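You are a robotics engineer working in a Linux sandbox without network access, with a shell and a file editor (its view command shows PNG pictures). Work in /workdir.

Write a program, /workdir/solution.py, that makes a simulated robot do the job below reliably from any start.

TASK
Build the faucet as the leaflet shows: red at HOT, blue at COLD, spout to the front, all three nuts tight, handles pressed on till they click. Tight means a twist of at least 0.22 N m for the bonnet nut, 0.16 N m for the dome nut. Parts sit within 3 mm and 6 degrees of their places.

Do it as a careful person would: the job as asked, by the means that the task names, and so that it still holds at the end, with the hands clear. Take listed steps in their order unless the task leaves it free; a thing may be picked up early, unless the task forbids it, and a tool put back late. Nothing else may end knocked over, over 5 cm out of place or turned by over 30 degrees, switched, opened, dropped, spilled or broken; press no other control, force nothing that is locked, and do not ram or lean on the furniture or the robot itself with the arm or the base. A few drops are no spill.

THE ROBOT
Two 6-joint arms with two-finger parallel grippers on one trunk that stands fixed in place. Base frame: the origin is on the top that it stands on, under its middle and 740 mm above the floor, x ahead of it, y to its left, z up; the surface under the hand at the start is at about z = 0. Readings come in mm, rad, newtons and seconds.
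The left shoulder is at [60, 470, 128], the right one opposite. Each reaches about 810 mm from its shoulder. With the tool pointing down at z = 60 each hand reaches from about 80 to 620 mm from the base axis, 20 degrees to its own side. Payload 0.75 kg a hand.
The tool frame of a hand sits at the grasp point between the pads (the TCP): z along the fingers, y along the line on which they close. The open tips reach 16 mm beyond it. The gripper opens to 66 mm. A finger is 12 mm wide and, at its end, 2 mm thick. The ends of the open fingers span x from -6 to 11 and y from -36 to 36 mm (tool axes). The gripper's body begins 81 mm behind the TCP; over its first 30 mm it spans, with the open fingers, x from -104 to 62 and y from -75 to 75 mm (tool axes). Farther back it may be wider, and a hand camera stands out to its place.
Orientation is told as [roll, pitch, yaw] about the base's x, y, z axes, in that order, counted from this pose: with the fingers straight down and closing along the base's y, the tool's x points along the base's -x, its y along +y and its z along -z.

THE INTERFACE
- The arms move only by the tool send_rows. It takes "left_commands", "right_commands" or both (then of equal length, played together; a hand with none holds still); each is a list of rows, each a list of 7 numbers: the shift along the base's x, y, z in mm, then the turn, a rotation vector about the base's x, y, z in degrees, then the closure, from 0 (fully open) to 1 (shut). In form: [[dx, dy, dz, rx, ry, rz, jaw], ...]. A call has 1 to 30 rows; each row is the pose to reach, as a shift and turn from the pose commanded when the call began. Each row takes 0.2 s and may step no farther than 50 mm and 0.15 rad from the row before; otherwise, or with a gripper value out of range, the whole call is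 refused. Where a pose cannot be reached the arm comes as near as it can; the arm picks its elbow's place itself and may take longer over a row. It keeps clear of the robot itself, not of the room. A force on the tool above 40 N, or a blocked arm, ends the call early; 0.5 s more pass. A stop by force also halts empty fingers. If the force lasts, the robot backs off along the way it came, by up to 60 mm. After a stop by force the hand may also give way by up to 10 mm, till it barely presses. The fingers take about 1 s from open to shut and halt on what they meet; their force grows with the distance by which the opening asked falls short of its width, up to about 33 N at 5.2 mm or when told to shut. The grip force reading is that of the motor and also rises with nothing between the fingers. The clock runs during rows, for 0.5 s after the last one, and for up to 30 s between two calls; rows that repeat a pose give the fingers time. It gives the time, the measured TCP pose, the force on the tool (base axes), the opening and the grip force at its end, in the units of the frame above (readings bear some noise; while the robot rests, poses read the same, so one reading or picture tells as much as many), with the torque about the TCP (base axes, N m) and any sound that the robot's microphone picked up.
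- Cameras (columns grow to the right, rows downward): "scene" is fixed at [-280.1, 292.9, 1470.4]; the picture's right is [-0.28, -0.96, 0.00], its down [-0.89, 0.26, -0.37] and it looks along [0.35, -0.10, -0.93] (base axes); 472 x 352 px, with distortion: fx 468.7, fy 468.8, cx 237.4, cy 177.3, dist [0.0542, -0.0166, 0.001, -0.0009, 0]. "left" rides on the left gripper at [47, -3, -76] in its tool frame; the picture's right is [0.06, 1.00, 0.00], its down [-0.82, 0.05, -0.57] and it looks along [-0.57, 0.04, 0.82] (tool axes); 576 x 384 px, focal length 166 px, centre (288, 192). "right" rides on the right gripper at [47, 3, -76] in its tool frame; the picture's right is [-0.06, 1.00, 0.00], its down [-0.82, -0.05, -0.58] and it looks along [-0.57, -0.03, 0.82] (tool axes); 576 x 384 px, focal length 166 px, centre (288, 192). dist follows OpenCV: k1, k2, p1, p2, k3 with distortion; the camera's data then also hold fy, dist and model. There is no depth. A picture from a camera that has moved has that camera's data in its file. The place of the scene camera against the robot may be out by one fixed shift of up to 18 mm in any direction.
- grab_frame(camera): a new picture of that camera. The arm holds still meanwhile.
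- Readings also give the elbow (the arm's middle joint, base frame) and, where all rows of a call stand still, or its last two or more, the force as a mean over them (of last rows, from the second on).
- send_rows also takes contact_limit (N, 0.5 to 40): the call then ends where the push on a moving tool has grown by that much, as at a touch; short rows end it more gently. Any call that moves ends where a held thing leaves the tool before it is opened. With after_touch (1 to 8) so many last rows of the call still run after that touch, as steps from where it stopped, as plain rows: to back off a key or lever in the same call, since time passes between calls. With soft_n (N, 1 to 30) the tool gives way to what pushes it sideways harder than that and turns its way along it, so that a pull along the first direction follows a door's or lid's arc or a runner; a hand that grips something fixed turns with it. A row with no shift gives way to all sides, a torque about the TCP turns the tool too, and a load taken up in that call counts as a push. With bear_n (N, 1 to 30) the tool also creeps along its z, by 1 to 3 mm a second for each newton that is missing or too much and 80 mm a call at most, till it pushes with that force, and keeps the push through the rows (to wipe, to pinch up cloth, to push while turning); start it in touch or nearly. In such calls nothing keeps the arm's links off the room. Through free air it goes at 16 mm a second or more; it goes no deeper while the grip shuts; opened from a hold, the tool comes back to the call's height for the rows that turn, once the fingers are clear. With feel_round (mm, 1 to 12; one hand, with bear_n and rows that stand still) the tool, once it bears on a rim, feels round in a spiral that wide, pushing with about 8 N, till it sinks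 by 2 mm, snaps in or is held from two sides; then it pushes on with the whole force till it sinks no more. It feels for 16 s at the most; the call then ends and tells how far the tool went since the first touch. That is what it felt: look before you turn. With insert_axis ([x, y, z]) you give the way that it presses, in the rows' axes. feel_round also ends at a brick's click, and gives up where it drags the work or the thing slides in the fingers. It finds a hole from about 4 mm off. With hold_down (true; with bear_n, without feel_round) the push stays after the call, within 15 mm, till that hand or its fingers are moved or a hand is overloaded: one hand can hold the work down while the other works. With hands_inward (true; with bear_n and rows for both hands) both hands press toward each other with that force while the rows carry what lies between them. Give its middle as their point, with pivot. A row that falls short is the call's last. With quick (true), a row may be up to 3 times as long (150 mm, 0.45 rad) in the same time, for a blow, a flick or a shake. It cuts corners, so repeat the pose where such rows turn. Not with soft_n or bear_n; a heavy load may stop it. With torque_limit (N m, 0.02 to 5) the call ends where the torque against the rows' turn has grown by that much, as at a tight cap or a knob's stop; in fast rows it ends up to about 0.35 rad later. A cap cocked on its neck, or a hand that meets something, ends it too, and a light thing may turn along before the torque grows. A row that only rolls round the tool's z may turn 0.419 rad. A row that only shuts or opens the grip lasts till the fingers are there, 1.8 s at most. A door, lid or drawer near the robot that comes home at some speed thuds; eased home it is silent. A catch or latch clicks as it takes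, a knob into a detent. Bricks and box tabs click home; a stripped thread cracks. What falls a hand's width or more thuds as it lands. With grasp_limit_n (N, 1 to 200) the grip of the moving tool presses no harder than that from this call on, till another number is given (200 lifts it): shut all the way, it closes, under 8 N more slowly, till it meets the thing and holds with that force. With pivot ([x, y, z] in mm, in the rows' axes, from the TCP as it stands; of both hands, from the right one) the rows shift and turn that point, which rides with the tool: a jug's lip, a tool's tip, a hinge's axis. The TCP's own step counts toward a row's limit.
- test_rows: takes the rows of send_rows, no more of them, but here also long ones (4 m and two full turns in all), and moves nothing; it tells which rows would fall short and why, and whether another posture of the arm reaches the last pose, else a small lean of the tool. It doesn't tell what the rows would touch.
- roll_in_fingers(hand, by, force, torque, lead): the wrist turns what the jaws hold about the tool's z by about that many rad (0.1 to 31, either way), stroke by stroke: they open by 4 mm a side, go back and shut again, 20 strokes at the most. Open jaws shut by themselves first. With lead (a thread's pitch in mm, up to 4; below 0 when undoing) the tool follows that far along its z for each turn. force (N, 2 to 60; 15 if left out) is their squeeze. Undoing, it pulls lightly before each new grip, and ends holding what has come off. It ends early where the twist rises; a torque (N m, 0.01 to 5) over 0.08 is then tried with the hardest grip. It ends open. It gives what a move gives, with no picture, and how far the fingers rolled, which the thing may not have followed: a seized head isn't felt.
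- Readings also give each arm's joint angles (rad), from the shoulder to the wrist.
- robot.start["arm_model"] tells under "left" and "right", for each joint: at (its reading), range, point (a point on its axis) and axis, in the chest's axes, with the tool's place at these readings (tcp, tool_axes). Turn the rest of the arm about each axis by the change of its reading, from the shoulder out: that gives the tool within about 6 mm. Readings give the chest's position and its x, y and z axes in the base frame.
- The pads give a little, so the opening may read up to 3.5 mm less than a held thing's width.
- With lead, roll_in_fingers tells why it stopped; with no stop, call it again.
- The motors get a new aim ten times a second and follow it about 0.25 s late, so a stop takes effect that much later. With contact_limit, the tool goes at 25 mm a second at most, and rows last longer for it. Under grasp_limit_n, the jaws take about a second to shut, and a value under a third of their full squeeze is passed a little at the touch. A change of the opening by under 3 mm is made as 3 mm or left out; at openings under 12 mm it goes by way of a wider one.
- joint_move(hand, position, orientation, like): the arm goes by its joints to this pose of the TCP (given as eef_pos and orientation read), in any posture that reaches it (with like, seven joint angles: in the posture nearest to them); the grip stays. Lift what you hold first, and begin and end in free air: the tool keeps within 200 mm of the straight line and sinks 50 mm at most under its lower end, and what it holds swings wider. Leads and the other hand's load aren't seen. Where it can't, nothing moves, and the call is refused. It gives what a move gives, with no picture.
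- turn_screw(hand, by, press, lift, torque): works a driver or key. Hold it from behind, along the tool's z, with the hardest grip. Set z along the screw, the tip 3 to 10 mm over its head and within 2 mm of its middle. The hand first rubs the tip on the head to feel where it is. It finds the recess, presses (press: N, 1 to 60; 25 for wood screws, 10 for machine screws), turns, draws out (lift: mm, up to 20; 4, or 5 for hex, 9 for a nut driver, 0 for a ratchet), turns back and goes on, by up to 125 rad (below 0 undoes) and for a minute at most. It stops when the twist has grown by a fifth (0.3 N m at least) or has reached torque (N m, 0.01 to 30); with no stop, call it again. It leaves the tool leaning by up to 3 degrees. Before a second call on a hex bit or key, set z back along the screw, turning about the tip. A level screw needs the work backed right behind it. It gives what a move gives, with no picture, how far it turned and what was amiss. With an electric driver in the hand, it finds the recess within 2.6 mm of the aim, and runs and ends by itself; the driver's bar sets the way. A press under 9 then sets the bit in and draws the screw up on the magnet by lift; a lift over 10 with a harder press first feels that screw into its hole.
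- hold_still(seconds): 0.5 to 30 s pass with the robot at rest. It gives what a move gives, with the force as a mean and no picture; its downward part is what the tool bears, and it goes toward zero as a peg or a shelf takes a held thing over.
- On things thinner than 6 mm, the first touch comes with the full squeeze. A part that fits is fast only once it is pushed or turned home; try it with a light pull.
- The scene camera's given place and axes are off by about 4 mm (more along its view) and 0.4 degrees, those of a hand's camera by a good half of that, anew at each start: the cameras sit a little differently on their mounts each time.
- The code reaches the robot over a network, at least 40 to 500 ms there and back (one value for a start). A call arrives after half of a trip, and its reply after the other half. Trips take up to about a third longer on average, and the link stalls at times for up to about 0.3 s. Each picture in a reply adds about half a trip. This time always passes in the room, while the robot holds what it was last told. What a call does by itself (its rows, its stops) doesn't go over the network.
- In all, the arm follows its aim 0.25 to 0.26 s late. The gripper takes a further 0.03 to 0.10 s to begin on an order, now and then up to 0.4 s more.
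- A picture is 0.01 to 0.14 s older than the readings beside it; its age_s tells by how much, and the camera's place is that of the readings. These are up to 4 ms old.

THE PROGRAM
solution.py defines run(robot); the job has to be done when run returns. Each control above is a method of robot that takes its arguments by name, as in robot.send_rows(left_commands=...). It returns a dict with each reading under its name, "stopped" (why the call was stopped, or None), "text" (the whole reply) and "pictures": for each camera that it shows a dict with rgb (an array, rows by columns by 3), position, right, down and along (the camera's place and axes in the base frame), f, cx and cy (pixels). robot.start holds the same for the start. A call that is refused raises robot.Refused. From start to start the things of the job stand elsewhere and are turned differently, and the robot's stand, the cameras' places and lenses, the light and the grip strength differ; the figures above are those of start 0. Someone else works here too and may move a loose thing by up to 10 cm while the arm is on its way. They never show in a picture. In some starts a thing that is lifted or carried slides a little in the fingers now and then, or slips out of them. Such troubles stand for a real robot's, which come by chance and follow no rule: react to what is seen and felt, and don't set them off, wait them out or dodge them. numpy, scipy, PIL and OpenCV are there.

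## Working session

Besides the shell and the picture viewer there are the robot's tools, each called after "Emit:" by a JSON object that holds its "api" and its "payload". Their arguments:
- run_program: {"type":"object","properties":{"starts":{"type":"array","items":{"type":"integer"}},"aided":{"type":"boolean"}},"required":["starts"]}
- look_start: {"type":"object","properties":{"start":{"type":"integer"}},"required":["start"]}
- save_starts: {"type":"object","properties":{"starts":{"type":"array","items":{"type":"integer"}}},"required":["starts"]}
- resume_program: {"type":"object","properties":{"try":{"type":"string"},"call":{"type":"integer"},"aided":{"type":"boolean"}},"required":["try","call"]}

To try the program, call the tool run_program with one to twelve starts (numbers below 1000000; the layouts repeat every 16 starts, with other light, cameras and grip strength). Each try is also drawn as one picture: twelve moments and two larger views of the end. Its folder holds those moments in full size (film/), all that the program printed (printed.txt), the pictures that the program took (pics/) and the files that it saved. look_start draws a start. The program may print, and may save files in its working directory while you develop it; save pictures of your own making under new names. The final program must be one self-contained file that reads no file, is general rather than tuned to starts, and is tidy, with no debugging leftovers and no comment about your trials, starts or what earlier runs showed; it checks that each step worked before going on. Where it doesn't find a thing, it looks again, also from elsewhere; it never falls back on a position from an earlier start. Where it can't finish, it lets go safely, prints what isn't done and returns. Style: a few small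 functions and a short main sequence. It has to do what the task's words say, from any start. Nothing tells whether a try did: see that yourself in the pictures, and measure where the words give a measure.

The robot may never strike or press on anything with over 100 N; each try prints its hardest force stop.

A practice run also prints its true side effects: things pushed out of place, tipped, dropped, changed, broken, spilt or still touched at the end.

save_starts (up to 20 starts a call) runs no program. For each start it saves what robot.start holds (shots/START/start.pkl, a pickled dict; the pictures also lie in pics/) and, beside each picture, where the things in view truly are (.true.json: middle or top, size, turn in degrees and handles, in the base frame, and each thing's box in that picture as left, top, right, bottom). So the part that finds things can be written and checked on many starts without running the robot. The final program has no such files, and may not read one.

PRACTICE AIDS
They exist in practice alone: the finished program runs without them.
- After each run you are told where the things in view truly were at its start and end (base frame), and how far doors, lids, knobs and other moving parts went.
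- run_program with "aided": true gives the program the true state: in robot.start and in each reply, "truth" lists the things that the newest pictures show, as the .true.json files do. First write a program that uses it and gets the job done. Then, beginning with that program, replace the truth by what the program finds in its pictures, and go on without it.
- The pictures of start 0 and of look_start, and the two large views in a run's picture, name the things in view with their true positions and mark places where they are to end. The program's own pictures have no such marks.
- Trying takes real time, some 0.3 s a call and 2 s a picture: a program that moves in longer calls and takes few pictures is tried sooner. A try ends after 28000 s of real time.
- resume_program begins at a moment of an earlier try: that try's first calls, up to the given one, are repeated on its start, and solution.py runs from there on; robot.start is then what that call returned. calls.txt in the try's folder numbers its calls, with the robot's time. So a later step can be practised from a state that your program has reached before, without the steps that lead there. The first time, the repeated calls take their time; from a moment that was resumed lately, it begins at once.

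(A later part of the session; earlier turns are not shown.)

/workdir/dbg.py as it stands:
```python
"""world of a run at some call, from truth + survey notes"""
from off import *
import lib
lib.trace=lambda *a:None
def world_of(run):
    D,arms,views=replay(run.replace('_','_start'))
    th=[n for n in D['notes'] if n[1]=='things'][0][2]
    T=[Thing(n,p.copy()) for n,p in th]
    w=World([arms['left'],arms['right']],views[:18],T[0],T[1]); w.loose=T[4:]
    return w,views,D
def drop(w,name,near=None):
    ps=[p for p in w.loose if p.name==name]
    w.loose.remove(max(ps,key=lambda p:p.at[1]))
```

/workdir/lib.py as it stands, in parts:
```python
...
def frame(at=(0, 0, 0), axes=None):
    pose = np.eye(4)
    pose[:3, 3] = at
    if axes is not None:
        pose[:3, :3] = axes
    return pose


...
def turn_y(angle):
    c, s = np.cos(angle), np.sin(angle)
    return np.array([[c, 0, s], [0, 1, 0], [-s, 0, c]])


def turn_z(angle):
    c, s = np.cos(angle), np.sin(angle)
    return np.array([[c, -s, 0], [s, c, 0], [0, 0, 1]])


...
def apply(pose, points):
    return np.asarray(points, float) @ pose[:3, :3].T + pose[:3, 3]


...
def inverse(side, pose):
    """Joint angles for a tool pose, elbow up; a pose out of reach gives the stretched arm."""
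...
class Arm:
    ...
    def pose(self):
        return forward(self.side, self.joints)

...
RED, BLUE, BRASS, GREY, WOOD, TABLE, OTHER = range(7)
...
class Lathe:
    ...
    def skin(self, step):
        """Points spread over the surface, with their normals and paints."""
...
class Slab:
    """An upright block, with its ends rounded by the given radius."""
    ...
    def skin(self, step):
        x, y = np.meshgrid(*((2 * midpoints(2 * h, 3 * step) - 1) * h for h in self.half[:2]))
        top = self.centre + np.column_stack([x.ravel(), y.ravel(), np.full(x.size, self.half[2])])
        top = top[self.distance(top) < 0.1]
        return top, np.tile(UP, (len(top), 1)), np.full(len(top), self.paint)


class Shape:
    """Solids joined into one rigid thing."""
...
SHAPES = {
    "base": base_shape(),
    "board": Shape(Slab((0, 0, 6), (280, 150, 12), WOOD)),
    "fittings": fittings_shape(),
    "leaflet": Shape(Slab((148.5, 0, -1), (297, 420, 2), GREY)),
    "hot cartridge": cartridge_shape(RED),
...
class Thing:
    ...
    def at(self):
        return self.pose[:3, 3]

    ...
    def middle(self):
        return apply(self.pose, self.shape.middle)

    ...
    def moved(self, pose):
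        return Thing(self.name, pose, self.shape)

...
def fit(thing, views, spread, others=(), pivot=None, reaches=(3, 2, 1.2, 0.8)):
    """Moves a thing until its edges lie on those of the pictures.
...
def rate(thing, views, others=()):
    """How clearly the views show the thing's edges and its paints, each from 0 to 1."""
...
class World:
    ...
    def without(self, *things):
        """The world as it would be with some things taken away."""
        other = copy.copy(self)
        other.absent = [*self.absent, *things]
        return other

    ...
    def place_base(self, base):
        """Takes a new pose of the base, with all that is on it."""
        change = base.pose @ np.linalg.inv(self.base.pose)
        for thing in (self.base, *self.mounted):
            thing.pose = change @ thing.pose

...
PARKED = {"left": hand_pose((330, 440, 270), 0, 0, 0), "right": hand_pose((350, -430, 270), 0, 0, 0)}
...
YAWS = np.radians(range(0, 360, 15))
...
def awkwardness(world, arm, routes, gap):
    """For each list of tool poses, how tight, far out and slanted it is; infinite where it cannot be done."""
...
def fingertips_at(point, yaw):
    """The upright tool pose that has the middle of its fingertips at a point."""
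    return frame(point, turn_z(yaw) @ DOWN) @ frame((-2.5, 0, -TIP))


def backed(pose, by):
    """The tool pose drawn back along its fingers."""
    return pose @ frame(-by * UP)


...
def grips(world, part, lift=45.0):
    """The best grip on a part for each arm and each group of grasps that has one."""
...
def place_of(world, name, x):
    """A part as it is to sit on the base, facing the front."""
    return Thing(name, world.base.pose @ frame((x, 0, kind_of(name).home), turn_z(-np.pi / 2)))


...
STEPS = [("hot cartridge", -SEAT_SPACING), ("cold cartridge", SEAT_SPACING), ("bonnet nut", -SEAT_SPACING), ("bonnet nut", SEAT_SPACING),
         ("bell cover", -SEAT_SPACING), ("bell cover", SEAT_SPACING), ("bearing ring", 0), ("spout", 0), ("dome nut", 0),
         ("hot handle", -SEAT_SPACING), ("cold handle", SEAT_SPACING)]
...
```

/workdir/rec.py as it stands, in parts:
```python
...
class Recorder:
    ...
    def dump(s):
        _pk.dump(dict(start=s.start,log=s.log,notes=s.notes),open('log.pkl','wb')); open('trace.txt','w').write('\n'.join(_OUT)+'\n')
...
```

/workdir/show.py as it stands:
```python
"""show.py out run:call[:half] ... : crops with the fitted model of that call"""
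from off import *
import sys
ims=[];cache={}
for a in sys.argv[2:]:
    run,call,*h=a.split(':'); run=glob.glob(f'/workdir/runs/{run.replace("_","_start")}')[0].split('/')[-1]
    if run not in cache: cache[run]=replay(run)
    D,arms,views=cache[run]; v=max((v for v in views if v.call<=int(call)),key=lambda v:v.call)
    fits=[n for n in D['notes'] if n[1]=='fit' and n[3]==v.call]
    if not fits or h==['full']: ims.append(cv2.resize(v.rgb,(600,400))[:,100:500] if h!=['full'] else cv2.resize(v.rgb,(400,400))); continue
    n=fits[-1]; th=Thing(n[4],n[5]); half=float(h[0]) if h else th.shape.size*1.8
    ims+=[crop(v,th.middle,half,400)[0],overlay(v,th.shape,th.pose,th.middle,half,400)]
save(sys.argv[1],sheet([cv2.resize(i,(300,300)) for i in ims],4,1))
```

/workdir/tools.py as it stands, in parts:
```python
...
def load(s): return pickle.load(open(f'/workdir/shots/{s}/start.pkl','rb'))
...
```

```bash
cd /workdir && for s in 160 161 163 164 165 166 167 168 170 174 175; do echo "== $s"; grep -h "DROP\|found:\|peak\|heard" runs/027_start$s/trace.txt | grep -v "heard: snap" | sed 's/true-seen/ts/' | cut -c1-150; done 2>&1 | head -230
```

```text
== 160
DROP hot cartridge [-93.3  41.3  91. ]
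#61 found: hot cartridge [ 77. 107.  40.] tilt 0 0.73/0.52 ts [-1.  -0.   1.5] foot 42 tilt 0 yaw 97 cpu 70
DROP bonnet nut [121.6  26.4 125. ]
#237 found: bonnet nut [ -1.9 344.5   0.1] tilt 0 0.85/0.88 ts [-2.  -2.5 -0.1] foot 0 tilt 0 yaw -43 cpu 92
DROP bell cover [-125.1  -37.1  125. ]
#345 found: bell cover [245.1  76.9  28.1] tilt 180 0.82/0.99 ts [-0.1  0.1 -0.1] foot 0 tilt 180 yaw 38 cpu 100
#513 found: spout [391.2   8.4  19.6] tilt 90 0.65/0.99 ts [1.  3.  0.3] foot -9 tilt 90 yaw 139 cpu 155
DROP dome nut [ 16.   42.9 142. ]
#680 found: dome nut [ 66.4 225.4  40. ] tilt 0 0.65/0.91 ts [-2.4 -0.4  2.1] foot 42 tilt 0 yaw -147 cpu 208
peak MB 291 cpu 223
== 161
DROP bonnet nut [114.   17.6 125. ]
#218 found: bonnet nut [430.   38.2   0.1] tilt 0 0.80/0.85 ts [-2.   2.8 -0.1] foot 0 tilt 0 yaw 1 cpu 94
DROP bell cover [-159.6   -6.3  125. ]
#318 found: bell cover [343.6 400.7  40. ] tilt 180 0.82/0.98 ts [-4.6  2.3  0. ] foot 12 tilt 180 yaw 165 cpu 103
DROP bell cover [104.7 -58.9 125. ]
#410 found: bell cover [222.2  59.7  28.1] tilt 180 0.81/0.99 ts [-2.2  2.3 -0.1] foot 0 tilt 180 yaw 60 cpu 131
peak MB 272 cpu 213
== 163
DROP hot cartridge [-146.9  -20.3   91. ]
#63 found: hot cartridge [350.5 311.3  40.1] tilt 0 0.76/0.58 ts [1.6 0.7 1.4] foot 42 tilt 0 yaw -77 cpu 82
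DROP bonnet nut [ 47.8  54.2 125. ]
#243 found: bonnet nut [467.5 113.9  15.9] tilt 180 0.80/0.86 ts [0.4 0.1 0.1] foot 0 tilt 180 yaw -28 cpu 98
DROP bell cover [128.   24.1 125. ]
#413 found: bell cover none [(array([510. , -14.8,  14. ]), np.float64(0.19))] [([367.0, 266.0, 74.0], 0), ([503.0, -11.0, 23.0], 101)] cpu 133
#416 found: bell cover none [(array([530.7,  61. ,  23.3]), np.float64(0.2))] [([367.0, 266.0, 74.0], 0), ([503.0, -11.0, 23.0], 101)] cpu 136
#455 found: spout [404.7 482.   12.1] tilt 0 0.72/0.94 ts [ 1.1 -0.1  0.7] foot 12 tilt 0 yaw -87 cpu 156
#455 found: hot handle [ 421.6 -173.9    0.3] tilt 0 0.79/0.85 ts [ 1.4  1.9 -0.3] foot 0 tilt 0 yaw 147 cpu 160
#455 found: cold handle [339.  -73.9   0.2] tilt 0 0.80/0.91 ts [ 1.   0.9 -0.2] foot 0 tilt 0 yaw -40 cpu 162
#455 found: bearing ring [218.3 397.1  20.2] tilt 0 0.90/0.94 ts [ 1.7  0.9 -0.2] foot 20 tilt 0 yaw -87 cpu 164
#455 found: bell cover none [(array([533.5, 184.3,  22.3]), np.float64(0.29))] [([367.0, 266.0, 74.0], 0), ([503.0, -11.0, 23.0], 101)] cpu 170
#455 found: dome nut [480.9 -73.7  -0.1] tilt 0 0.78/0.89 ts [1.2 0.7 0.2] foot 0 tilt 0 yaw -102 cpu 176
#460 found: bell cover none [(array([365.2,  94.5,  83.1]), np.float64(0.1))] [([367.0, 266.0, 74.0], 0), ([503.0, -11.0, 23.0], 101)] cpu 185
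#463 found: bell cover none [(array([365.7,  99.7,  83.2]), np.float64(0.17))] [([367.0, 266.0, 74.0], 0), ([503.0, -11.0, 23.0], 101)] cpu 187
#463 found: bell cover none [(array([367.6,  91.2,  81.3]), np.float64(0.25))] [([367.0, 266.0, 74.0], 0), ([503.0, -11.0, 23.0], 101)] cpu 257
#468 found: bell cover none [(array([537.3, 178.9,  14. ]), np.float64(0.05))] [([367.0, 266.0, 74.0], 0), ([503.0, -11.0, 23.0], 101)] cpu 258
#470 found: bell cover none [(array([537.3, 178.8,  14. ]), np.float64(0.06))] [([367.0, 266.0, 74.0], 0), ([503.0, -11.0, 23.0], 101)] cpu 259
#470 found: bell cover none [(array([548. , 230.4,  73.7]), np.float64(0.14))] [([367.0, 266.0, 74.0], 0), ([503.0, -11.0, 23.0], 101)] cpu 307
#475 found: bell cover none [(array([501.9, -10.3,  22.6]), np.float64(0.22))] [([367.0, 266.0, 74.0], 0), ([503.0, -11.0, 23.0], 101)] cpu 308
#477 found: bell cover none [(array([505.3, -15.8,  20.1]), np.float64(0.19))] [([367.0, 266.0, 74.0], 0), ([503.0, -11.0, 23.0], 101)] cpu 309
#477 found: bell cover [511.1 -22.3  24.9] tilt 101 0.62/0.92 ts [1.1 1.  0.7] foot -12 tilt 101 yaw 44 cpu 364
DROP bearing ring [-37.1  47.8 142. ]
#524 found: bearing ring [412.8 199.4  40.3] tilt 0 0.89/0.94 ts [1.2 0.6 1.7] foot 42 tilt 0 yaw -117 cpu 397
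peak MB 340 cpu 451
== 164
DROP hot cartridge [-56.8  29.5  91. ]
#61 found: hot cartridge none [(array([299.1, 269.2,  64.5]), np.float64(0.03))] [([498.0, 73.0, 10.0], 104)] cpu 85
#63 found: hot cartridge none [(array([291.9, 255.4,  49. ]), np.float64(0.03))] [([498.0, 73.0, 10.0], 104)] cpu 86
#101 found: spout [437.2 495.1  12. ] tilt 0 0.69/0.94 ts [ 0.6 -1.7  0.9] foot 12 tilt 0 yaw -75 cpu 108
#101 found: hot handle [ 295.4 -156.7    0. ] tilt 0 0.82/0.86 ts [-1.4 -0.3 -0. ] foot 0 tilt 0 yaw -76 cpu 113
#101 found: cold handle [455.5 -54.2   0.3] tilt 0 0.81/0.92 ts [-0.5 -1.8 -0.3] foot 0 tilt 0 yaw -111 cpu 118
#101 found: hot cartridge [505.2  51.4  16.9] tilt 104 0.65/0.76 ts [-0.7 -1.2 -0.8] foot -11 tilt 104 yaw 21 cpu 121
#101 found: cold cartridge [318.7 329.7  15.6] tilt 102 0.63/0.71 ts [ 0.5 -1.9 -1.3] foot -12 tilt 104 yaw -109 cpu 123
#101 found: bonnet nut [196.6 -76.6  -0. ] tilt 0 0.82/0.89 ts [-0.6 -0.4  0. ] foot 0 tilt 0 yaw -60 [320.1 -40.9   0.3] tilt 0 0.82/0.90 true-seen [
#101 found: bearing ring [272.6 373.2  20.4] tilt 0 0.90/0.92 ts [ 0.5 -1.2 -0.4] foot 20 tilt 0 yaw -75 cpu 128
#101 found: bell cover [190.4  13.6  -0. ] tilt 0 0.78/0.99 ts [-0.4 -0.6  0. ] foot 0 tilt 0 yaw -44 [457.2 191.9   0.2] tilt 0 0.78/0.96 true-seen [
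#101 found: dome nut [ 487.8 -139.9   -0. ] tilt 0 0.77/0.93 ts [ 0.2 -1.1  0.2] foot 0 tilt 0 yaw -117 cpu 140
#127 found: hot cartridge [154.4 139.3  15.4] tilt 106 0.63/0.80 ts [ 0.4 -1.9  1.2] foot -12 tilt 104 yaw 67 cpu 177
#198 found: cold cartridge [159.9 140.2  15.3] tilt 104 0.65/0.77 ts [ 0.7 -2.1  0.7] foot -12 tilt 104 yaw 65 cpu 257
DROP cold cartridge [105.8  -1.4  91. ]
#226 found: bonnet nut [253.2 -29.2   0.1] tilt 0 0.88/0.82 ts [-0.2  0.2 -0.1] foot 0 tilt 0 yaw -92 cpu 295
DROP spout [  5.7 -12.4 142. ]
#516 found: spout none [(array([517.2, 278.8,  37.7]), np.float64(0.16))] [([207.0, 82.0, 50.0], 175)] cpu 325
#518 found: spout none [(array([199. , -35.3,  15.5]), np.float64(0.16))] [([207.0, 82.0, 50.0], 175)] cpu 328
#557 found: spout none [(array([189.4,  82.9,  44.2]), np.float64(0.24))] [([207.0, 82.0, 50.0], 175)] cpu 339
#557 found: hot handle [ 295.5 -156.7    0.1] tilt 0 0.82/0.87 ts [-1.5 -0.3 -0.1] foot 0 tilt 0 yaw -76 cpu 345
#557 found: cold handle [455.4 -54.    0.2] tilt 0 0.81/0.92 ts [-0.4 -2.  -0.2] foot 0 tilt 0 yaw -111 cpu 348
#557 found: dome nut [ 488.  -139.9   -0.1] tilt 0 0.79/0.94 ts [ 0.1 -1.1  0.2] foot 0 tilt 0 yaw -117 cpu 352
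#562 found: spout none [(array([281. ,   4.3,  37.8]), np.float64(0.04))] [([207.0, 82.0, 50.0], 175)] cpu 364
#565 found: spout none [(array([245.1,  -6.4,  37.8]), np.float64(0.05))] [([207.0, 82.0, 50.0], 175)] cpu 366
#565 found: spout none [(array([310.1,  38.6, 134.2]), np.float64(0.21))] [([207.0, 82.0, 50.0], 175)] cpu 588
#569 found: spout none [(array([234.3,  81.4,  44.2]), np.float64(0.11))] [([207.0, 82.0, 50.0], 175)] cpu 593
#571 found: spout none [(array([229.4,  84.4,  44.2]), np.float64(0.1))] [([207.0, 82.0, 50.0], 175)] cpu 598
#571 found: spout [293.8  88.8 102.3] tilt 175 0.73/0.99 ts [-0.2 -1.2 -0.5] foot -5 tilt 175 yaw 93 cpu 835
#582 found: spout none [(array([192.7, 136.3,  29.6]), np.float64(0.14))] [([202.0, 132.0, 50.0], 175)] cpu 847
#584 found: spout none [(array([194.1, 136.6,  44.1]), np.float64(0.13))] [([202.0, 132.0, 50.0], 175)] cpu 857
#622 found: spout none [(array([184.7, 135.1,  44.1]), np.float64(0.23))] [([202.0, 132.0, 50.0], 175)] cpu 870
#622 found: hot handle [ 295.6 -156.6    0.1] tilt 0 0.82/0.86 ts [-1.6 -0.4 -0.1] foot 0 tilt 0 yaw -76 cpu 877
#622 found: cold handle [455.5 -54.2   0.2] tilt 0 0.81/0.92 ts [-0.5 -1.8 -0.2] foot 0 tilt 0 yaw -111 cpu 880
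#622 found: dome nut [ 487.8 -140.1   -0. ] tilt 0 0.80/0.94 ts [ 0.2 -0.9  0.2] foot 0 tilt 0 yaw -117 cpu 886
#627 found: spout none [(array([187.4, 135.3,  37.7]), np.float64(0.13))] [([202.0, 132.0, 50.0], 175)] cpu 903
#629 found: spout none [(array([222.2, 134.5,  44.2]), np.float64(0.13))] [([202.0, 132.0, 50.0], 175)] cpu 912
#629 found: spout [288.1 130.4 101.7] tilt 175 0.73/0.95 ts [ 0.7 -2.  -0.2] foot -5 tilt 175 yaw 87 cpu 1128
#640 found: spout none [(array([170.9,  77.3,  37.8]), np.float64(0.18))] [([192.0, 82.0, 50.0], 163)] cpu 1139
#642 found: spout none [(array([187.9,  84.6,  44.1]), np.float64(0.12))] [([192.0, 82.0, 50.0], 163)] cpu 1148
#680 found: spout none [(array([131.7, 382. ,  29.5]), np.float64(0.11))] [([192.0, 82.0, 50.0], 163)] cpu 1159
#680 found: hot handle [ 295.5 -156.5    0. ] tilt 0 0.82/0.87 ts [-1.5 -0.5 -0. ] foot 0 tilt 0 yaw -76 cpu 1165
#680 found: cold handle [455.4 -54.2   0.2] tilt 0 0.81/0.92 ts [-0.4 -1.8 -0.2] foot 0 tilt 0 yaw -111 cpu 1168
#680 found: dome nut [ 487.9 -139.6   -0.1] tilt 0 0.78/0.94 ts [ 0.1 -1.4  0.2] foot 0 tilt 0 yaw -117 cpu 1174
#685 found: spout none [(array([198. ,  78.6,  37.8]), np.float64(0.15))] [([192.0, 82.0, 50.0], 163)] cpu 1191
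#688 found: spout none [(array([184.7,  79.1,  37.7]), np.float64(0.17))] [([192.0, 82.0, 50.0], 163)] cpu 1198
#688 found: spout [276.9 104.3  98.5] tilt 173 0.64/0.91 ts [-1.4 -0.6  4. ] foot -10 tilt 163 yaw 94 cpu 1427
#692 found: spout none [(array([187.5,  89.1,  29.6]), np.float64(0.19))] [([192.0, 82.0, 50.0], 163)] cpu 1441
#694 found: spout none [(array([189.2,  85.8,  37.8]), np.float64(0.15))] [([192.0, 82.0, 50.0], 163)] cpu 1451
#733 found: spout none [(array([178.8,  71.9,  29.6]), np.float64(0.16))] [([192.0, 82.0, 50.0], 163)] cpu 1462
#733 found: hot handle [ 295.5 -156.9    0. ] tilt 0 0.81/0.87 ts [-1.5 -0.1 -0. ] foot 0 tilt 0 yaw -76 cpu 1468
#733 found: cold handle [455.3 -54.2   0.2] tilt 0 0.81/0.91 ts [-0.3 -1.8 -0.2] foot 0 tilt 0 yaw -111 cpu 1471
#733 found: dome nut [ 489.2 -140.3   -0. ] tilt 0 0.78/0.93 ts [-1.2 -0.7  0.1] foot 0 tilt 0 yaw -117 cpu 1475
#738 found: spout none [(array([176.8,  82.7,  44.1]), np.float64(0.18))] [([192.0, 82.0, 50.0], 163)] cpu 1490
#740 found: spout none [(array([173.8,  82.5,  44.2]), np.float64(0.14))] [([192.0, 82.0, 50.0], 163)] cpu 1499
#740 found: spout none [(array([193.4,  85.8,  47.3]), np.float64(0.26))] [([192.0, 82.0, 50.0], 163)] cpu 1724
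#744 found: spout none [(array([213.7,  87.3,  44.2]), np.float64(0.14))] [([192.0, 82.0, 50.0], 163)] cpu 1727
#746 found: spout none [(array([212.1,  88.8,  44.2]), np.float64(0.12))] [([192.0, 82.0, 50.0], 163)] cpu 1731
#746 found: spout [276.8 105.1 102.3] tilt 162 0.72/0.96 ts [-0.5 -1.8 -1. ] foot -10 tilt 163 yaw 94 cpu 1937
#758 found: spout none [(array([185.8, 154.8,  15.5]), np.float64(0.21))] [([199.0, 136.0, 50.0], 175)] cpu 1946
#760 found: spout none [(array([192.3, 140. ,  44. ]), np.float64(0.15))] [([199.0, 136.0, 50.0], 175)] cpu 1955
#798 found: spout none [(array([183.3, 135. ,  29.6]), np.float64(0.17))] [([199.0, 136.0, 50.0], 175)] cpu 1966
#798 found: hot handle [ 295.3 -156.8    0.1] tilt 0 0.81/0.87 ts [-1.3 -0.2 -0.1] foot 0 tilt 0 yaw -76 cpu 1972
#798 found: cold handle [455.6 -54.1   0.3] tilt 0 0.81/0.92 ts [-0.6 -1.9 -0.3] foot 0 tilt 0 yaw -111 cpu 1975
#798 found: dome nut [ 488.4 -140.    -0. ] tilt 0 0.80/0.94 ts [-0.4 -1.   0.2] foot 0 tilt 0 yaw -117 cpu 1980
#803 found: spout none [(array([217.4, 136.4,  44.2]), np.float64(0.12))] [([199.0, 136.0, 50.0], 175)] cpu 1996
#805 found: spout none [(array([217.4, 136.4,  44.2]), np.float64(0.12))] [([199.0, 136.0, 50.0], 175)] cpu 2004
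#805 found: spout [283.1 116.8 101.9] tilt 175 0.70/0.96 ts [ 0.4 -1.5 -0.5] foot -5 tilt 175 yaw 77 cpu 2207
#817 found: spout none [(array([192.8,  74.3,  44. ]), np.float64(0.17))] [([211.0, 76.0, 50.0], 175)] cpu 2219
#819 found: spout none [(array([192.2,  74.9,  44. ]), np.float64(0.15))] [([211.0, 76.0, 50.0], 175)] cpu 2227
#857 found: spout none [(array([192.1,  75.7,  44.2]), np.float64(0.21))] [([211.0, 76.0, 50.0], 175)] cpu 2241
#857 found: hot handle [ 295.5 -156.8    0.1] tilt 0 0.81/0.87 ts [-1.5 -0.2 -0.1] foot 0 tilt 0 yaw -76 cpu 2247
#857 found: cold handle [455.3 -54.3   0.3] tilt 0 0.81/0.92 ts [-0.3 -1.7 -0.3] foot 0 tilt 0 yaw -111 cpu 2250
#857 found: dome nut [ 487.8 -140.    -0. ] tilt 0 0.79/0.93 ts [ 0.2 -1.   0.2] foot 0 tilt 0 yaw -117 cpu 2256
#862 found: spout none [(array([198.1,  73.6,  37.8]), np.float64(0.13))] [([211.0, 76.0, 50.0], 175)] cpu 2274
#865 found: spout none [(array([234.8,  80.7,  44.2]), np.float64(0.18))] [([211.0, 76.0, 50.0], 175)] cpu 2281
#865 found: spout [296.8  98.7 100.4] tilt 140 0.59/0.90 ts [-1.2 -1.6  0.6] foot -5 tilt 175 yaw 100 cpu 2502
#877 found: spout none [(array([190.7, 114.2,  37.8]), np.float64(0.19))] [([185.0, 112.0, 39.0], 106)] cpu 2517
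#879 found: spout none [(array([193.5, 113. ,  37.7]), np.float64(0.19))] [([185.0, 112.0, 39.0], 106)] cpu 2526
#917 found: spout none [(array([524. , 221. ,  44.2]), np.float64(0.14))] [([185.0, 112.0, 39.0], 106)] cpu 2538
#917 found: hot handle [ 295.4 -156.7    0.1] tilt 0 0.81/0.87 ts [-1.4 -0.3 -0.1] foot 0 tilt 0 yaw -76 cpu 2544
#917 found: cold handle [455.4 -54.2   0.3] tilt 0 0.81/0.91 ts [-0.4 -1.8 -0.3] foot 0 tilt 0 yaw -111 cpu 2547
#917 found: dome nut [ 489.4 -140.2   -0. ] tilt 0 0.78/0.92 ts [-1.4 -0.8  0.1] foot 0 tilt 0 yaw -117 cpu 2553
#922 found: spout none [(array([192.3, 114.5,  37.7]), np.float64(0.15))] [([185.0, 112.0, 39.0], 106)] cpu 2569
#924 found: spout none [(array([200.3, 110.8,  44.1]), np.float64(0.13))] [([185.0, 112.0, 39.0], 106)] cpu 2579
#924 found: spout [278.8  93.2  71.4] tilt 107 0.68/0.97 ts [-0.5 -0.5  1.3] foot -17 tilt 106 yaw 142 cpu 2819
#948 found: spout [ 58.7 -21.9  19.5] tilt 90 0.67/0.86 ts [ 0.4 -2.6  0.4] foot -9 tilt 90 yaw 16 cpu 2847
peak MB 357 cpu 2918
== 165
DROP hot cartridge [-68.   53.5  91. ]
#61 found: hot cartridge [424.4 231.5  14.1] tilt 99 0.57/0.82 ts [ 0.2 -2.4  0.6] foot -1 tilt 90 yaw 75 cpu 79
#84 found: hot cartridge [159.3 278.4  17.4] tilt 106 0.62/0.82 ts [-0.9 -1.1 -0.5] foot -11 tilt 104 yaw -28 cpu 116
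DROP bonnet nut [122.8  -1.7 125. ]
#273 found: bonnet nut [378.8 -94.5   0. ] tilt 0 0.83/0.88 ts [-1.7 -1.5 -0. ] foot 0 tilt 0 yaw 36 cpu 164
DROP bell cover [-43.8  41.5 125. ]
#391 found: bell cover [496.6 192.9  28. ] tilt 180 0.79/0.98 ts [-0.6 -2.9 -0. ] foot 0 tilt 180 yaw -120 cpu 174
DROP bell cover [ 69.2  59.5 125. ]
#488 found: bell cover [491.9  82.1  28.1] tilt 180 0.82/0.99 ts [-0.9 -3.1 -0.1] foot 0 tilt 180 yaw -124 cpu 204
DROP hot handle [-89.4  22.5 125. ]
#863 found: hot handle [ 147.6 -164.1   26. ] tilt 180 0.69/0.95 ts [-2.6  1.1 -0. ] foot 0 tilt 180 yaw 95 cpu 283
#880 found: hot handle [ 140.4 -172.9   26. ] tilt 180 0.68/0.91 ts [-3.4 -0.1 -0. ] foot 0 tilt 180 yaw 92 cpu 286
#898 found: hot handle [ 135.8 -177.5   26.1] tilt 180 0.65/0.98 ts [-3.8 -0.5 -0.1] foot 0 tilt 180 yaw 99 cpu 290
#914 found: hot handle [ 148.9 -183.9   26. ] tilt 180 0.65/0.98 ts [-2.9 -0.1 -0. ] foot 0 tilt 180 yaw 55 cpu 293
DROP cold handle [123.9 -23.7 125. ]
#1036 found: cold handle none [(array([259.1, -56.9,  13. ]), np.float64(0.23))] [([263.0, -58.0, 17.0], 45)] cpu 324
#1039 found: cold handle none [(array([266.1, -55.6,  16.4]), np.float64(0.24))] [([263.0, -58.0, 17.0], 45)] cpu 328
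#1078 found: cold handle [273.9 -56.8   8.4] tilt 44 0.73/0.92 ts [-1.9 -0.4 -0.7] foot -20 tilt 45 yaw 36 cpu 333
peak MB 295 cpu 349
== 166
DROP hot cartridge [-117.    22.4   91. ]
#68 found: hot cartridge [336.7  66.9  59.2] tilt 105 0.72/0.72 ts [-2.  -6.  -1.8] foot 32 tilt 105 yaw -27 cpu 83
DROP cold cartridge [ 46.2 -13.6  91. ]
#159 found: cold cartridge [424.9 213.6  60.1] tilt 0 0.80/0.56 ts [-1.9 -6.6 -0.6] foot 60 tilt 0 yaw 45 cpu 125
DROP bonnet nut [-49.5 -43.3 125. ]
#208 found: bonnet nut [467.9 111.8  16. ] tilt 180 0.84/0.89 ts [-1.9 -5.8 -0. ] foot 0 tilt 180 yaw 59 cpu 132
DROP bonnet nut [ 83.    4.7 125. ]
#382 found: bonnet nut none [(array([407.5, 240.3,  68.2]), np.float64(0.22))] [([367.0, 70.0, 74.0], 0), ([405.0, 233.0, 68.0], 180)] cpu 171
#385 found: bonnet nut none [(array([407.3, 239.8,  68. ]), np.float64(0.33))] [([367.0, 70.0, 74.0], 0), ([405.0, 233.0, 68.0], 180)] cpu 172
#423 found: spout [455.6 493.9  11.6] tilt 0 0.73/0.91 ts [-1.9 -6.5  1.2] foot 12 tilt 0 yaw -99 cpu 192
#423 found: hot handle [ 473.8 -180.9    0.2] tilt 0 0.73/0.81 ts [-4.8 -6.1 -0.2] foot 0 tilt 0 yaw -48 cpu 196
#423 found: cold handle [315.  -88.4   0.3] tilt 0 0.78/0.91 ts [-4.  -5.6 -0.3] foot 0 tilt 0 yaw 176 cpu 198
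#423 found: bonnet nut [407.5 239.4  76.2] tilt 180 0.80/0.78 ts [-2.6 -6.4 -0.2] foot 60 tilt 180 yaw -128 cpu 201
#423 found: bearing ring [255.8 449.   19.9] tilt 0 0.89/0.96 ts [-0.8 -6.   0.1] foot 20 tilt 0 yaw -99 cpu 203
#423 found: bell cover [211.5 153.1   0.2] tilt 0 0.78/0.97 ts [-1.5 -5.1 -0.2] foot 0 tilt 0 yaw -140 [113.6  49.9   0.2] tilt 0 0.75/0.98 true-seen 
#423 found: dome nut [525.2 -87.1  -0. ] tilt 0 0.75/0.93 ts [-3.2 -6.9  0.1] foot 0 tilt 0 yaw -127 cpu 216
DROP bearing ring [ 20.2   0.3 142. ]
#655 found: bearing ring [378.7 242.9  60.2] tilt 0 0.91/1.00 ts [-1.7 -5.9 -0.2] foot 60 tilt 180 yaw -139 cpu 259
DROP dome nut [-35.3 -23.1 142. ]
#828 found: dome nut [387.  132.5  40. ] tilt 0 0.63/0.98 ts [-6.9 -4.5 20.1] foot 60 tilt 0 yaw 140 cpu 310
#832 found: dome nut [389.4 130.2  40.1] tilt 0 0.78/0.98 ts [-9.4 -2.2 20.1] foot 60 tilt 0 yaw 140 cpu 324
#836 found: dome nut none [(array([378. , 136.3,  70.9]), np.float64(0.28))] [([380.0, 128.0, 71.0], 0)] cpu 339
#839 found: dome nut none [(array([377.8, 135.7,  70.9]), np.float64(0.27))] [([380.0, 128.0, 71.0], 0)] cpu 344
#878 found: hot handle [ 473.7 -181.     0.2] tilt 0 0.74/0.81 ts [-4.7 -6.  -0.2] foot 0 tilt 0 yaw -48 cpu 352
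#878 found: cold handle [314.7 -88.5   0.3] tilt 0 0.79/0.91 ts [-3.7 -5.5 -0.3] foot 0 tilt 0 yaw 176 cpu 355
#878 found: dome nut none [(array([379.8, 136.7,  70.9]), np.float64(0.26))] [([380.0, 128.0, 71.0], 0)] cpu 363
#883 found: dome nut none [(array([378.2, 135.2,  70.9]), np.float64(0.29))] [([380.0, 128.0, 71.0], 0)] cpu 375
#886 found: dome nut none [(array([378.7, 134.8,  70.9]), np.float64(0.29))] [([380.0, 128.0, 71.0], 0)] cpu 379
#886 found: dome nut [381.2 134.   61.7] tilt 3 0.79/0.99 ts [-1.6 -6.3 -1.6] foot 60 tilt 0 yaw 140 cpu 443
DROP hot handle [-148.9  -11.3  125. ]
#1029 found: hot handle [326.1 -33.6  26.1] tilt 180 0.71/0.98 ts [-1.1 -4.4 -0.1] foot 0 tilt 180 yaw -130 cpu 456
DROP cold handle [ 71.2  29.  125. ]
#1227 found: cold handle [275.8 375.   26. ] tilt 180 0.72/0.98 ts [-0.8 -7.  -0. ] foot 0 tilt 180 yaw -105 cpu 490
peak MB 336 cpu 511
== 167
DROP bell cover [-106.9  -47.5  125. ]
#349 found: spout [409.8 444.5  11.8] tilt 0 0.69/0.88 ts [ 8.1 -5.   1. ] foot 12 tilt 0 yaw -91 cpu 133
#349 found: hot handle [ 356.  -204.4   -0.1] tilt 0 0.76/0.82 ts [-7.  -8.6  0.1] foot 0 tilt 0 yaw -104 cpu 138
#349 found: cold handle [ 437.5 -134.5   -0. ] tilt 0 0.81/0.92 ts [-4.5 -9.5  0. ] foot 0 tilt 0 yaw 0 cpu 139
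#349 found: bearing ring [219.3 368.3  20.2] tilt 0 0.88/0.89 ts [ 6.7 -2.3 -0.2] foot 20 tilt 0 yaw -91 cpu 142
#349 found: bell cover [476.6  15.6   0. ] tilt 0 0.72/0.98 ts [ -2.6 -10.6  -0. ] foot 0 tilt 0 yaw 0 [442.9  46.4  24.4] tilt 102 0.63/0.98 true-see
#349 found: dome nut [ 517.4 -173.4   -0.1] tilt 0 0.73/0.92 ts [ -3.4 -12.6   0.2] foot 0 tilt 0 yaw -94 cpu 154
#368 found: bell cover none [(array([434.2,  40.9,  14. ]), np.float64(0.21))] [([477.0, 2.0, 14.0], 0), ([426.0, 32.0, 22.0], 101)] cpu 176
#371 found: bell cover none [(array([434.4,  41. ,  14. ]), np.float64(0.19))] [([477.0, 2.0, 14.0], 0), ([426.0, 32.0, 22.0], 101)] cpu 179
#410 found: spout [409.7 444.3  11.9] tilt 0 0.70/0.89 ts [ 8.1 -5.   1. ] foot 12 tilt 0 yaw -91 cpu 206
#410 found: hot handle [ 355.9 -204.2   -0. ] tilt 0 0.77/0.82 ts [-6.9 -8.8  0. ] foot 0 tilt 0 yaw -104 cpu 210
#410 found: cold handle [ 437.3 -134.6    0.1] tilt 0 0.80/0.89 ts [-4.3 -9.4 -0.1] foot 0 tilt 0 yaw 0 cpu 213
#410 found: bearing ring [219.5 368.3  20.2] tilt 0 0.88/0.89 ts [ 6.5 -2.3 -0.2] foot 20 tilt 0 yaw -91 cpu 216
#410 found: bell cover [479.8  13.   -0. ] tilt 0 0.76/0.97 ts [ -2.8 -11.    0. ] foot 0 tilt 0 yaw 2 cpu 223
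#410 found: dome nut [ 517.4 -173.9   -0.1] tilt 0 0.71/0.93 ts [ -3.3 -12.1   0.2] foot 0 tilt 0 yaw -94 cpu 230
#415 found: bell cover [437.7  52.9  24.1] tilt 101 0.66/0.97 ts [ -3.3 -10.1   0.6] foot -11 tilt 101 yaw -41 cpu 240
#423 found: bell cover [436.5  52.6  25.2] tilt 102 0.65/0.98 ts [-2.3 -9.7 -0.3] foot -11 tilt 101 yaw -41 cpu 266
#451 found: bell cover none [(array([149.2, -57.6,  22.6]), np.float64(0.32))] [([477.0, 2.0, 14.0], 0), ([146.0, -63.0, 22.0], 101)] cpu 291
#454 found: bell cover [137.4 -51.   25.7] tilt 101 0.64/0.97 ts [-3.3 -5.1 -1.1] foot -16 tilt 101 yaw 49 cpu 292
#507 found: bell cover [212.3 133.3  25.2] tilt 101 0.68/0.93 ts [-1.4 -1.2 -0.5] foot -16 tilt 101 yaw -132 cpu 328
DROP bell cover [104.9  53.  125. ]
#531 found: bell cover [206.8 224.8  27.9] tilt 180 0.79/0.97 ts [ 2.2 -1.8  0.1] foot 0 tilt 180 yaw -171 cpu 360
#549 found: bell cover [228.9 232.1  28. ] tilt 180 0.79/0.98 ts [ 2.1 -3.1 -0. ] foot 0 tilt 180 yaw -147 cpu 364
DROP spout [-27.9 -45.3 142. ]
#677 found: spout none [(array([442. , 107.9,  44.2]), np.float64(0.16))] [([460.0, 106.0, 57.0], 28)] cpu 414
#679 found: spout none [(array([548.6,  74.1,  38.7]), np.float64(0.11))] [([460.0, 106.0, 57.0], 28)] cpu 425
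#717 found: spout none [(array([ 534.7, -396.1,   15.5]), np.float64(0.12))] [([460.0, 106.0, 57.0], 28)] cpu 442
#717 found: hot handle [ 356.  -204.3    0. ] tilt 0 0.78/0.83 ts [-7.  -8.7 -0. ] foot 0 tilt 0 yaw -104 cpu 450
#717 found: cold handle [ 437.3 -134.5    0.1] tilt 0 0.79/0.90 ts [-4.3 -9.5 -0.1] foot 0 tilt 0 yaw 0 cpu 453
#717 found: dome nut [ 517.7 -173.8   -0.1] tilt 0 0.74/0.92 ts [ -3.7 -12.2   0.2] foot 0 tilt 0 yaw -94 cpu 460
#722 found: spout none [(array([537.1, 150.8,  37.8]), np.float64(0.12))] [([460.0, 106.0, 57.0], 28)] cpu 480
#724 found: spout none [(array([539.9, 146.6,  37.7]), np.float64(0.12))] [([460.0, 106.0, 57.0], 28)] cpu 488
#724 found: spout none [(array([431.9, 108.6,  60.6]), np.float64(0.24))] [([460.0, 106.0, 57.0], 28)] cpu 732
#729 found: ? none [] [] cpu 732
#732 found: ? none [] [] cpu 733
#732 found: spout none [(array([ 542.3, -430.4,  111.5]), np.float64(0.1))] [([460.0, 106.0, 57.0], 28)] cpu 949
#736 found: ? none [] [] cpu 950
#738 found: ? none [] [] cpu 951
#738 found: spout none [(array([ 101.3, -402.3,  122.6]), np.float64(0.09))] [([460.0, 106.0, 57.0], 28)] cpu 1159
#744 found: ? none [] [] cpu 1160
```

```bash
cd /workdir
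cat > /tmp/wood.py <<'E'
from dbg import *
import lib
for run in('027_161','027_163','027_165'):
    w,views,D=world_of(run); vs=[v for v in views[:18]+views[22:26]]
    out=[]
    for z0,z1,L,W in((0,40,300,110),(0,41,300,110),(0,42,300,110),(2,42,300,110),(0,43,300,110)):
        S=list(SHAPES['base'].solids); S[0]=Slab((0,0,(z0+z1)/2),(L,W,z1-z0),WOOD); S[1]=Slab((0,0,(z1+60)/2),(262,58,60-z1),GREY,29)
        t=fit(Thing('base',w.base.pose,Shape(*S)),vs,[3,3,1,0,0,.02]); out.append('%.3f z%.1f'%(rate(t,vs)[0],t.at[2]))
    print(run,out)
E
./py /tmp/wood.py; for s in 168 170 174; do grep -h "DROP\|found: .*handle \[" runs/027_start$s/trace.txt | sed 's/true-seen/ts/' | cut -c1-130 | tail -5; done
```

```text
027_161 ['0.732 z0.9', '0.730 z0.3', '0.729 z-0.3', '0.731 z-0.3', '0.724 z-0.7']
027_163 ['0.735 z0.3', '0.733 z-0.1', '0.731 z-0.3', '0.731 z-0.3', '0.732 z-0.3']
027_165 ['0.755 z0.5', '0.753 z-0.1', '0.744 z-1.1', '0.744 z-1.0', '0.754 z-1.6']
#968 found: cold handle [382.5 -69.8   0.1] tilt 0 0.80/0.92 ts [-1.5  0.8 -0.1] foot 0 tilt 0 yaw -39 cpu 925
#975 found: hot handle [277.  210.1   7.1] tilt 44 0.66/0.77 ts [-2.4 -0.   0.5] foot -20 tilt 45 yaw 12 cpu 1112
DROP cold handle [ 75.    0.5 125. ]
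#1021 found: cold handle [469.  141.9  10.4] tilt 56 0.70/0.95 ts [-1.8  1.4 -0.7] foot -26 tilt 58 yaw -63 cpu 1132
#1040 found: cold handle [468.7 109.2   0.1] tilt 0 0.80/0.86 ts [-1.7  0.8 -0.1] foot 0 tilt 0 yaw -52 cpu 1148
DROP bonnet nut [132.7 -39.6 125. ]
DROP spout [-55.7 -44.9 142. ]
#541 found: hot handle [ 302.9 -188.2    0.1] tilt 0 0.79/0.85 ts [-2.9  1.2 -0.1] foot 0 tilt 0 yaw -93 cpu 182
#541 found: cold handle [387.2 -65.1   0.2] tilt 0 0.81/0.92 ts [-2.2  1.1 -0.2] foot 0 tilt 0 yaw -30 cpu 185
DROP cold handle [145.2  -8.4 125. ]
#972 found: cold handle [352.9 205.7   9.4] tilt 58 0.70/0.83 ts [1.  0.6 0.7] foot -26 tilt 58 yaw -5 cpu 365
#976 found: cold handle [352.7 206.1   9.5] tilt 58 0.69/0.89 ts [1.1 0.3 0.7] foot -26 tilt 58 yaw -5 cpu 376
#980 found: cold handle [352.2 206.1   9.5] tilt 58 0.70/0.89 ts [1.6 0.3 0.7] foot -26 tilt 58 yaw -5 cpu 389
#984 found: cold handle [352.1 206.7   9.4] tilt 58 0.67/0.92 ts [ 1.6 -0.3  0.7] foot -26 tilt 58 yaw -5 cpu 404
#988 found: cold handle [352.3 206.7   9.4] tilt 59 0.65/0.87 ts [ 1.5 -0.2  0.9] foot -26 tilt 58 yaw -5 cpu 418
```

```bash
cd /workdir && cat > /tmp/un.py <<'E'
from dbg import *
import lib,pickle
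W={}
for run,name,call in(('027_168','hot handle',975),('027_174','cold handle',972),('027_165','cold handle',1078)):
    w,views,D=world_of(run)
    fits=[n for n in D['notes'] if n[1]=='fit' and n[0]<=call]
    base=[n for n in fits if n[4]=='base'][-1]; w.place_base(w.base.moved(base[5]))
    p=[n for n in fits if n[4]==name][-1]; part=Thing(name,p[5]); print(run,part.pose[2,:3].round(2),apply(np.linalg.inv(w.base.pose),part.middle))
    w.loose=[part]; w.mounted=[place_of(w,n,x) for n,x in STEPS[:9]]
    for a in w.arms: a.robot=None; a.setbacks=[]; a.aim=inverse(a.side,PARKED[a.side])
    W[run]=w
pickle.dump(W,open('/tmp/un.pkl','wb'))
E
./py /tmp/un.py; ./py show.py un 027_168:975:full 027_174:972:full
```

```text
027_168 [-0.6  0.3  0.7] [-36.7 -86.8  15.4]
027_174 [-0.6  0.6  0.5] [  7.1 -84.2  16.2]
027_165 [-0.6  0.3  0.7] [213.  -86.4  17.3]
```

View /workdir/v/un.png

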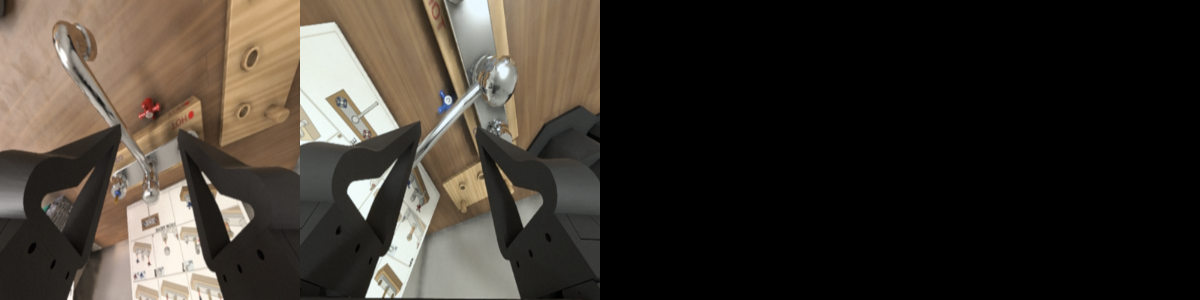

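```bash
cd /workdir && cat > /tmp/un2.py <<'E'
from dbg import *
import lib,pickle
W=pickle.load(open('/tmp/un.pkl','rb'))
for run in('027_168','027_174'):
    w=W[run]; part=w.loose[0]; skin=apply(part.pose,part.shape.points)
    tips=frame([*part.middle[:2],skin[:,2].min()+4]); B=w.base.pose
    print(run,'grips',[(k[0].side,round(g.cost,1)) for k,g in grips(w,part).items()])
    for opening in(66,50):
      for pitch in(0,.4,.7,1.0):
        tools=[tips@frame(axes=turn_z(yaw)@turn_y(s*pitch))@fingertips_at((0,0,0),0) for yaw in YAWS for s in(-1,1)]
        out=[]
        for arm in w.arms:
          for ww in (w,w.without(part)):
            c=awkwardness(ww,arm,[[t,backed(t,60)] for t in tools],opening); out.append('%s %.1f'%(arm.side,c.min()))
        print(opening,pitch,out)
E
./py /tmp/un2.py
```

```text
027_168 grips []
66 0 ['left inf', 'left inf', 'right inf', 'right inf']
66 0.4 ['left inf', 'left inf', 'right inf', 'right inf']
66 0.7 ['left inf', 'left inf', 'right inf', 'right inf']
66 1.0 ['left inf', 'left inf', 'right inf', 'right inf']
50 0 ['left inf', 'left inf', 'right inf', 'right inf']
50 0.4 ['left inf', 'left inf', 'right inf', 'right inf']
50 0.7 ['left 34.0', 'left 33.5', 'right inf', 'right inf']
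50 1.0 ['left inf', 'left inf', 'right inf', 'right inf']
027_174 grips []
66 0 ['left inf', 'left inf', 'right inf', 'right inf']
66 0.4 ['left inf', 'left inf', 'right inf', 'right inf']
66 0.7 ['left inf', 'left inf', 'right inf', 'right inf']
66 1.0 ['left inf', 'left inf', 'right inf', 'right inf']
50 0 ['left inf', 'left inf', 'right inf', 'right inf']
50 0.4 ['left inf', 'left inf', 'right inf', 'right inf']
50 0.7 ['left 38.7', 'left 38.4', 'right inf', 'right inf']
50 1.0 ['left inf', 'left inf', 'right inf', 'right inf']
```

```bash
cd /workdir && cat > /tmp/un3.py <<'E'
from dbg import *
import lib,pickle
W=pickle.load(open('/tmp/un.pkl','rb'))
for run in('027_168','027_174'):
  w=W[run]; part=w.loose[0]; sp=[p for p in w.mounted if p.name=='spout'][0]; P=sp.pose.copy()
  x=apply(np.linalg.inv(w.base.pose),part.middle)[0]
  skin=apply(part.pose,part.shape.points); tips=frame([*part.middle[:2],skin[:,2].min()+4])
  for a in(.6,.85,1.0,None):
    if a: sp.pose=P@frame(axes=turn_z(-a*np.sign(x)))
    else: w.mounted.remove(sp)
    tools=[tips@frame(axes=turn_z(yaw)@turn_y(p))@fingertips_at((0,0,0),0) for yaw in YAWS for p in(-.4,0,.4)]
    print(run,a,'grips',sorted((round(g.cost,1),k[0].side) for k,g in grips(w,part).items())[:3],[[round(awkwardness(w,arm,[[t,backed(t,60)] for t in tools],o).min(),1) for arm in w.arms] for o in(66,54)])
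E
./py /tmp/un3.py | sed 's/np.float64//g'
```

```text
027_168 0.6 grips [] [[(2.9), (inf)], [(5.2), (inf)]]
027_168 0.85 grips [] [[(2.6), (inf)], [(5.2), (inf)]]
027_168 1.0 grips [] [[(2.6), (inf)], [(5.2), (inf)]]
027_168 None grips [] [[(2.6), (inf)], [(5.2), (inf)]]
027_174 0.6 grips [] [[(4.8), (inf)], [(29.8), (inf)]]
027_174 0.85 grips [] [[(4.8), (inf)], [(5.2), (inf)]]
027_174 1.0 grips [] [[(4.8), (inf)], [(5.0), (inf)]]
027_174 None grips [] [[(4.8), (inf)], [(5.0), (inf)]]
```

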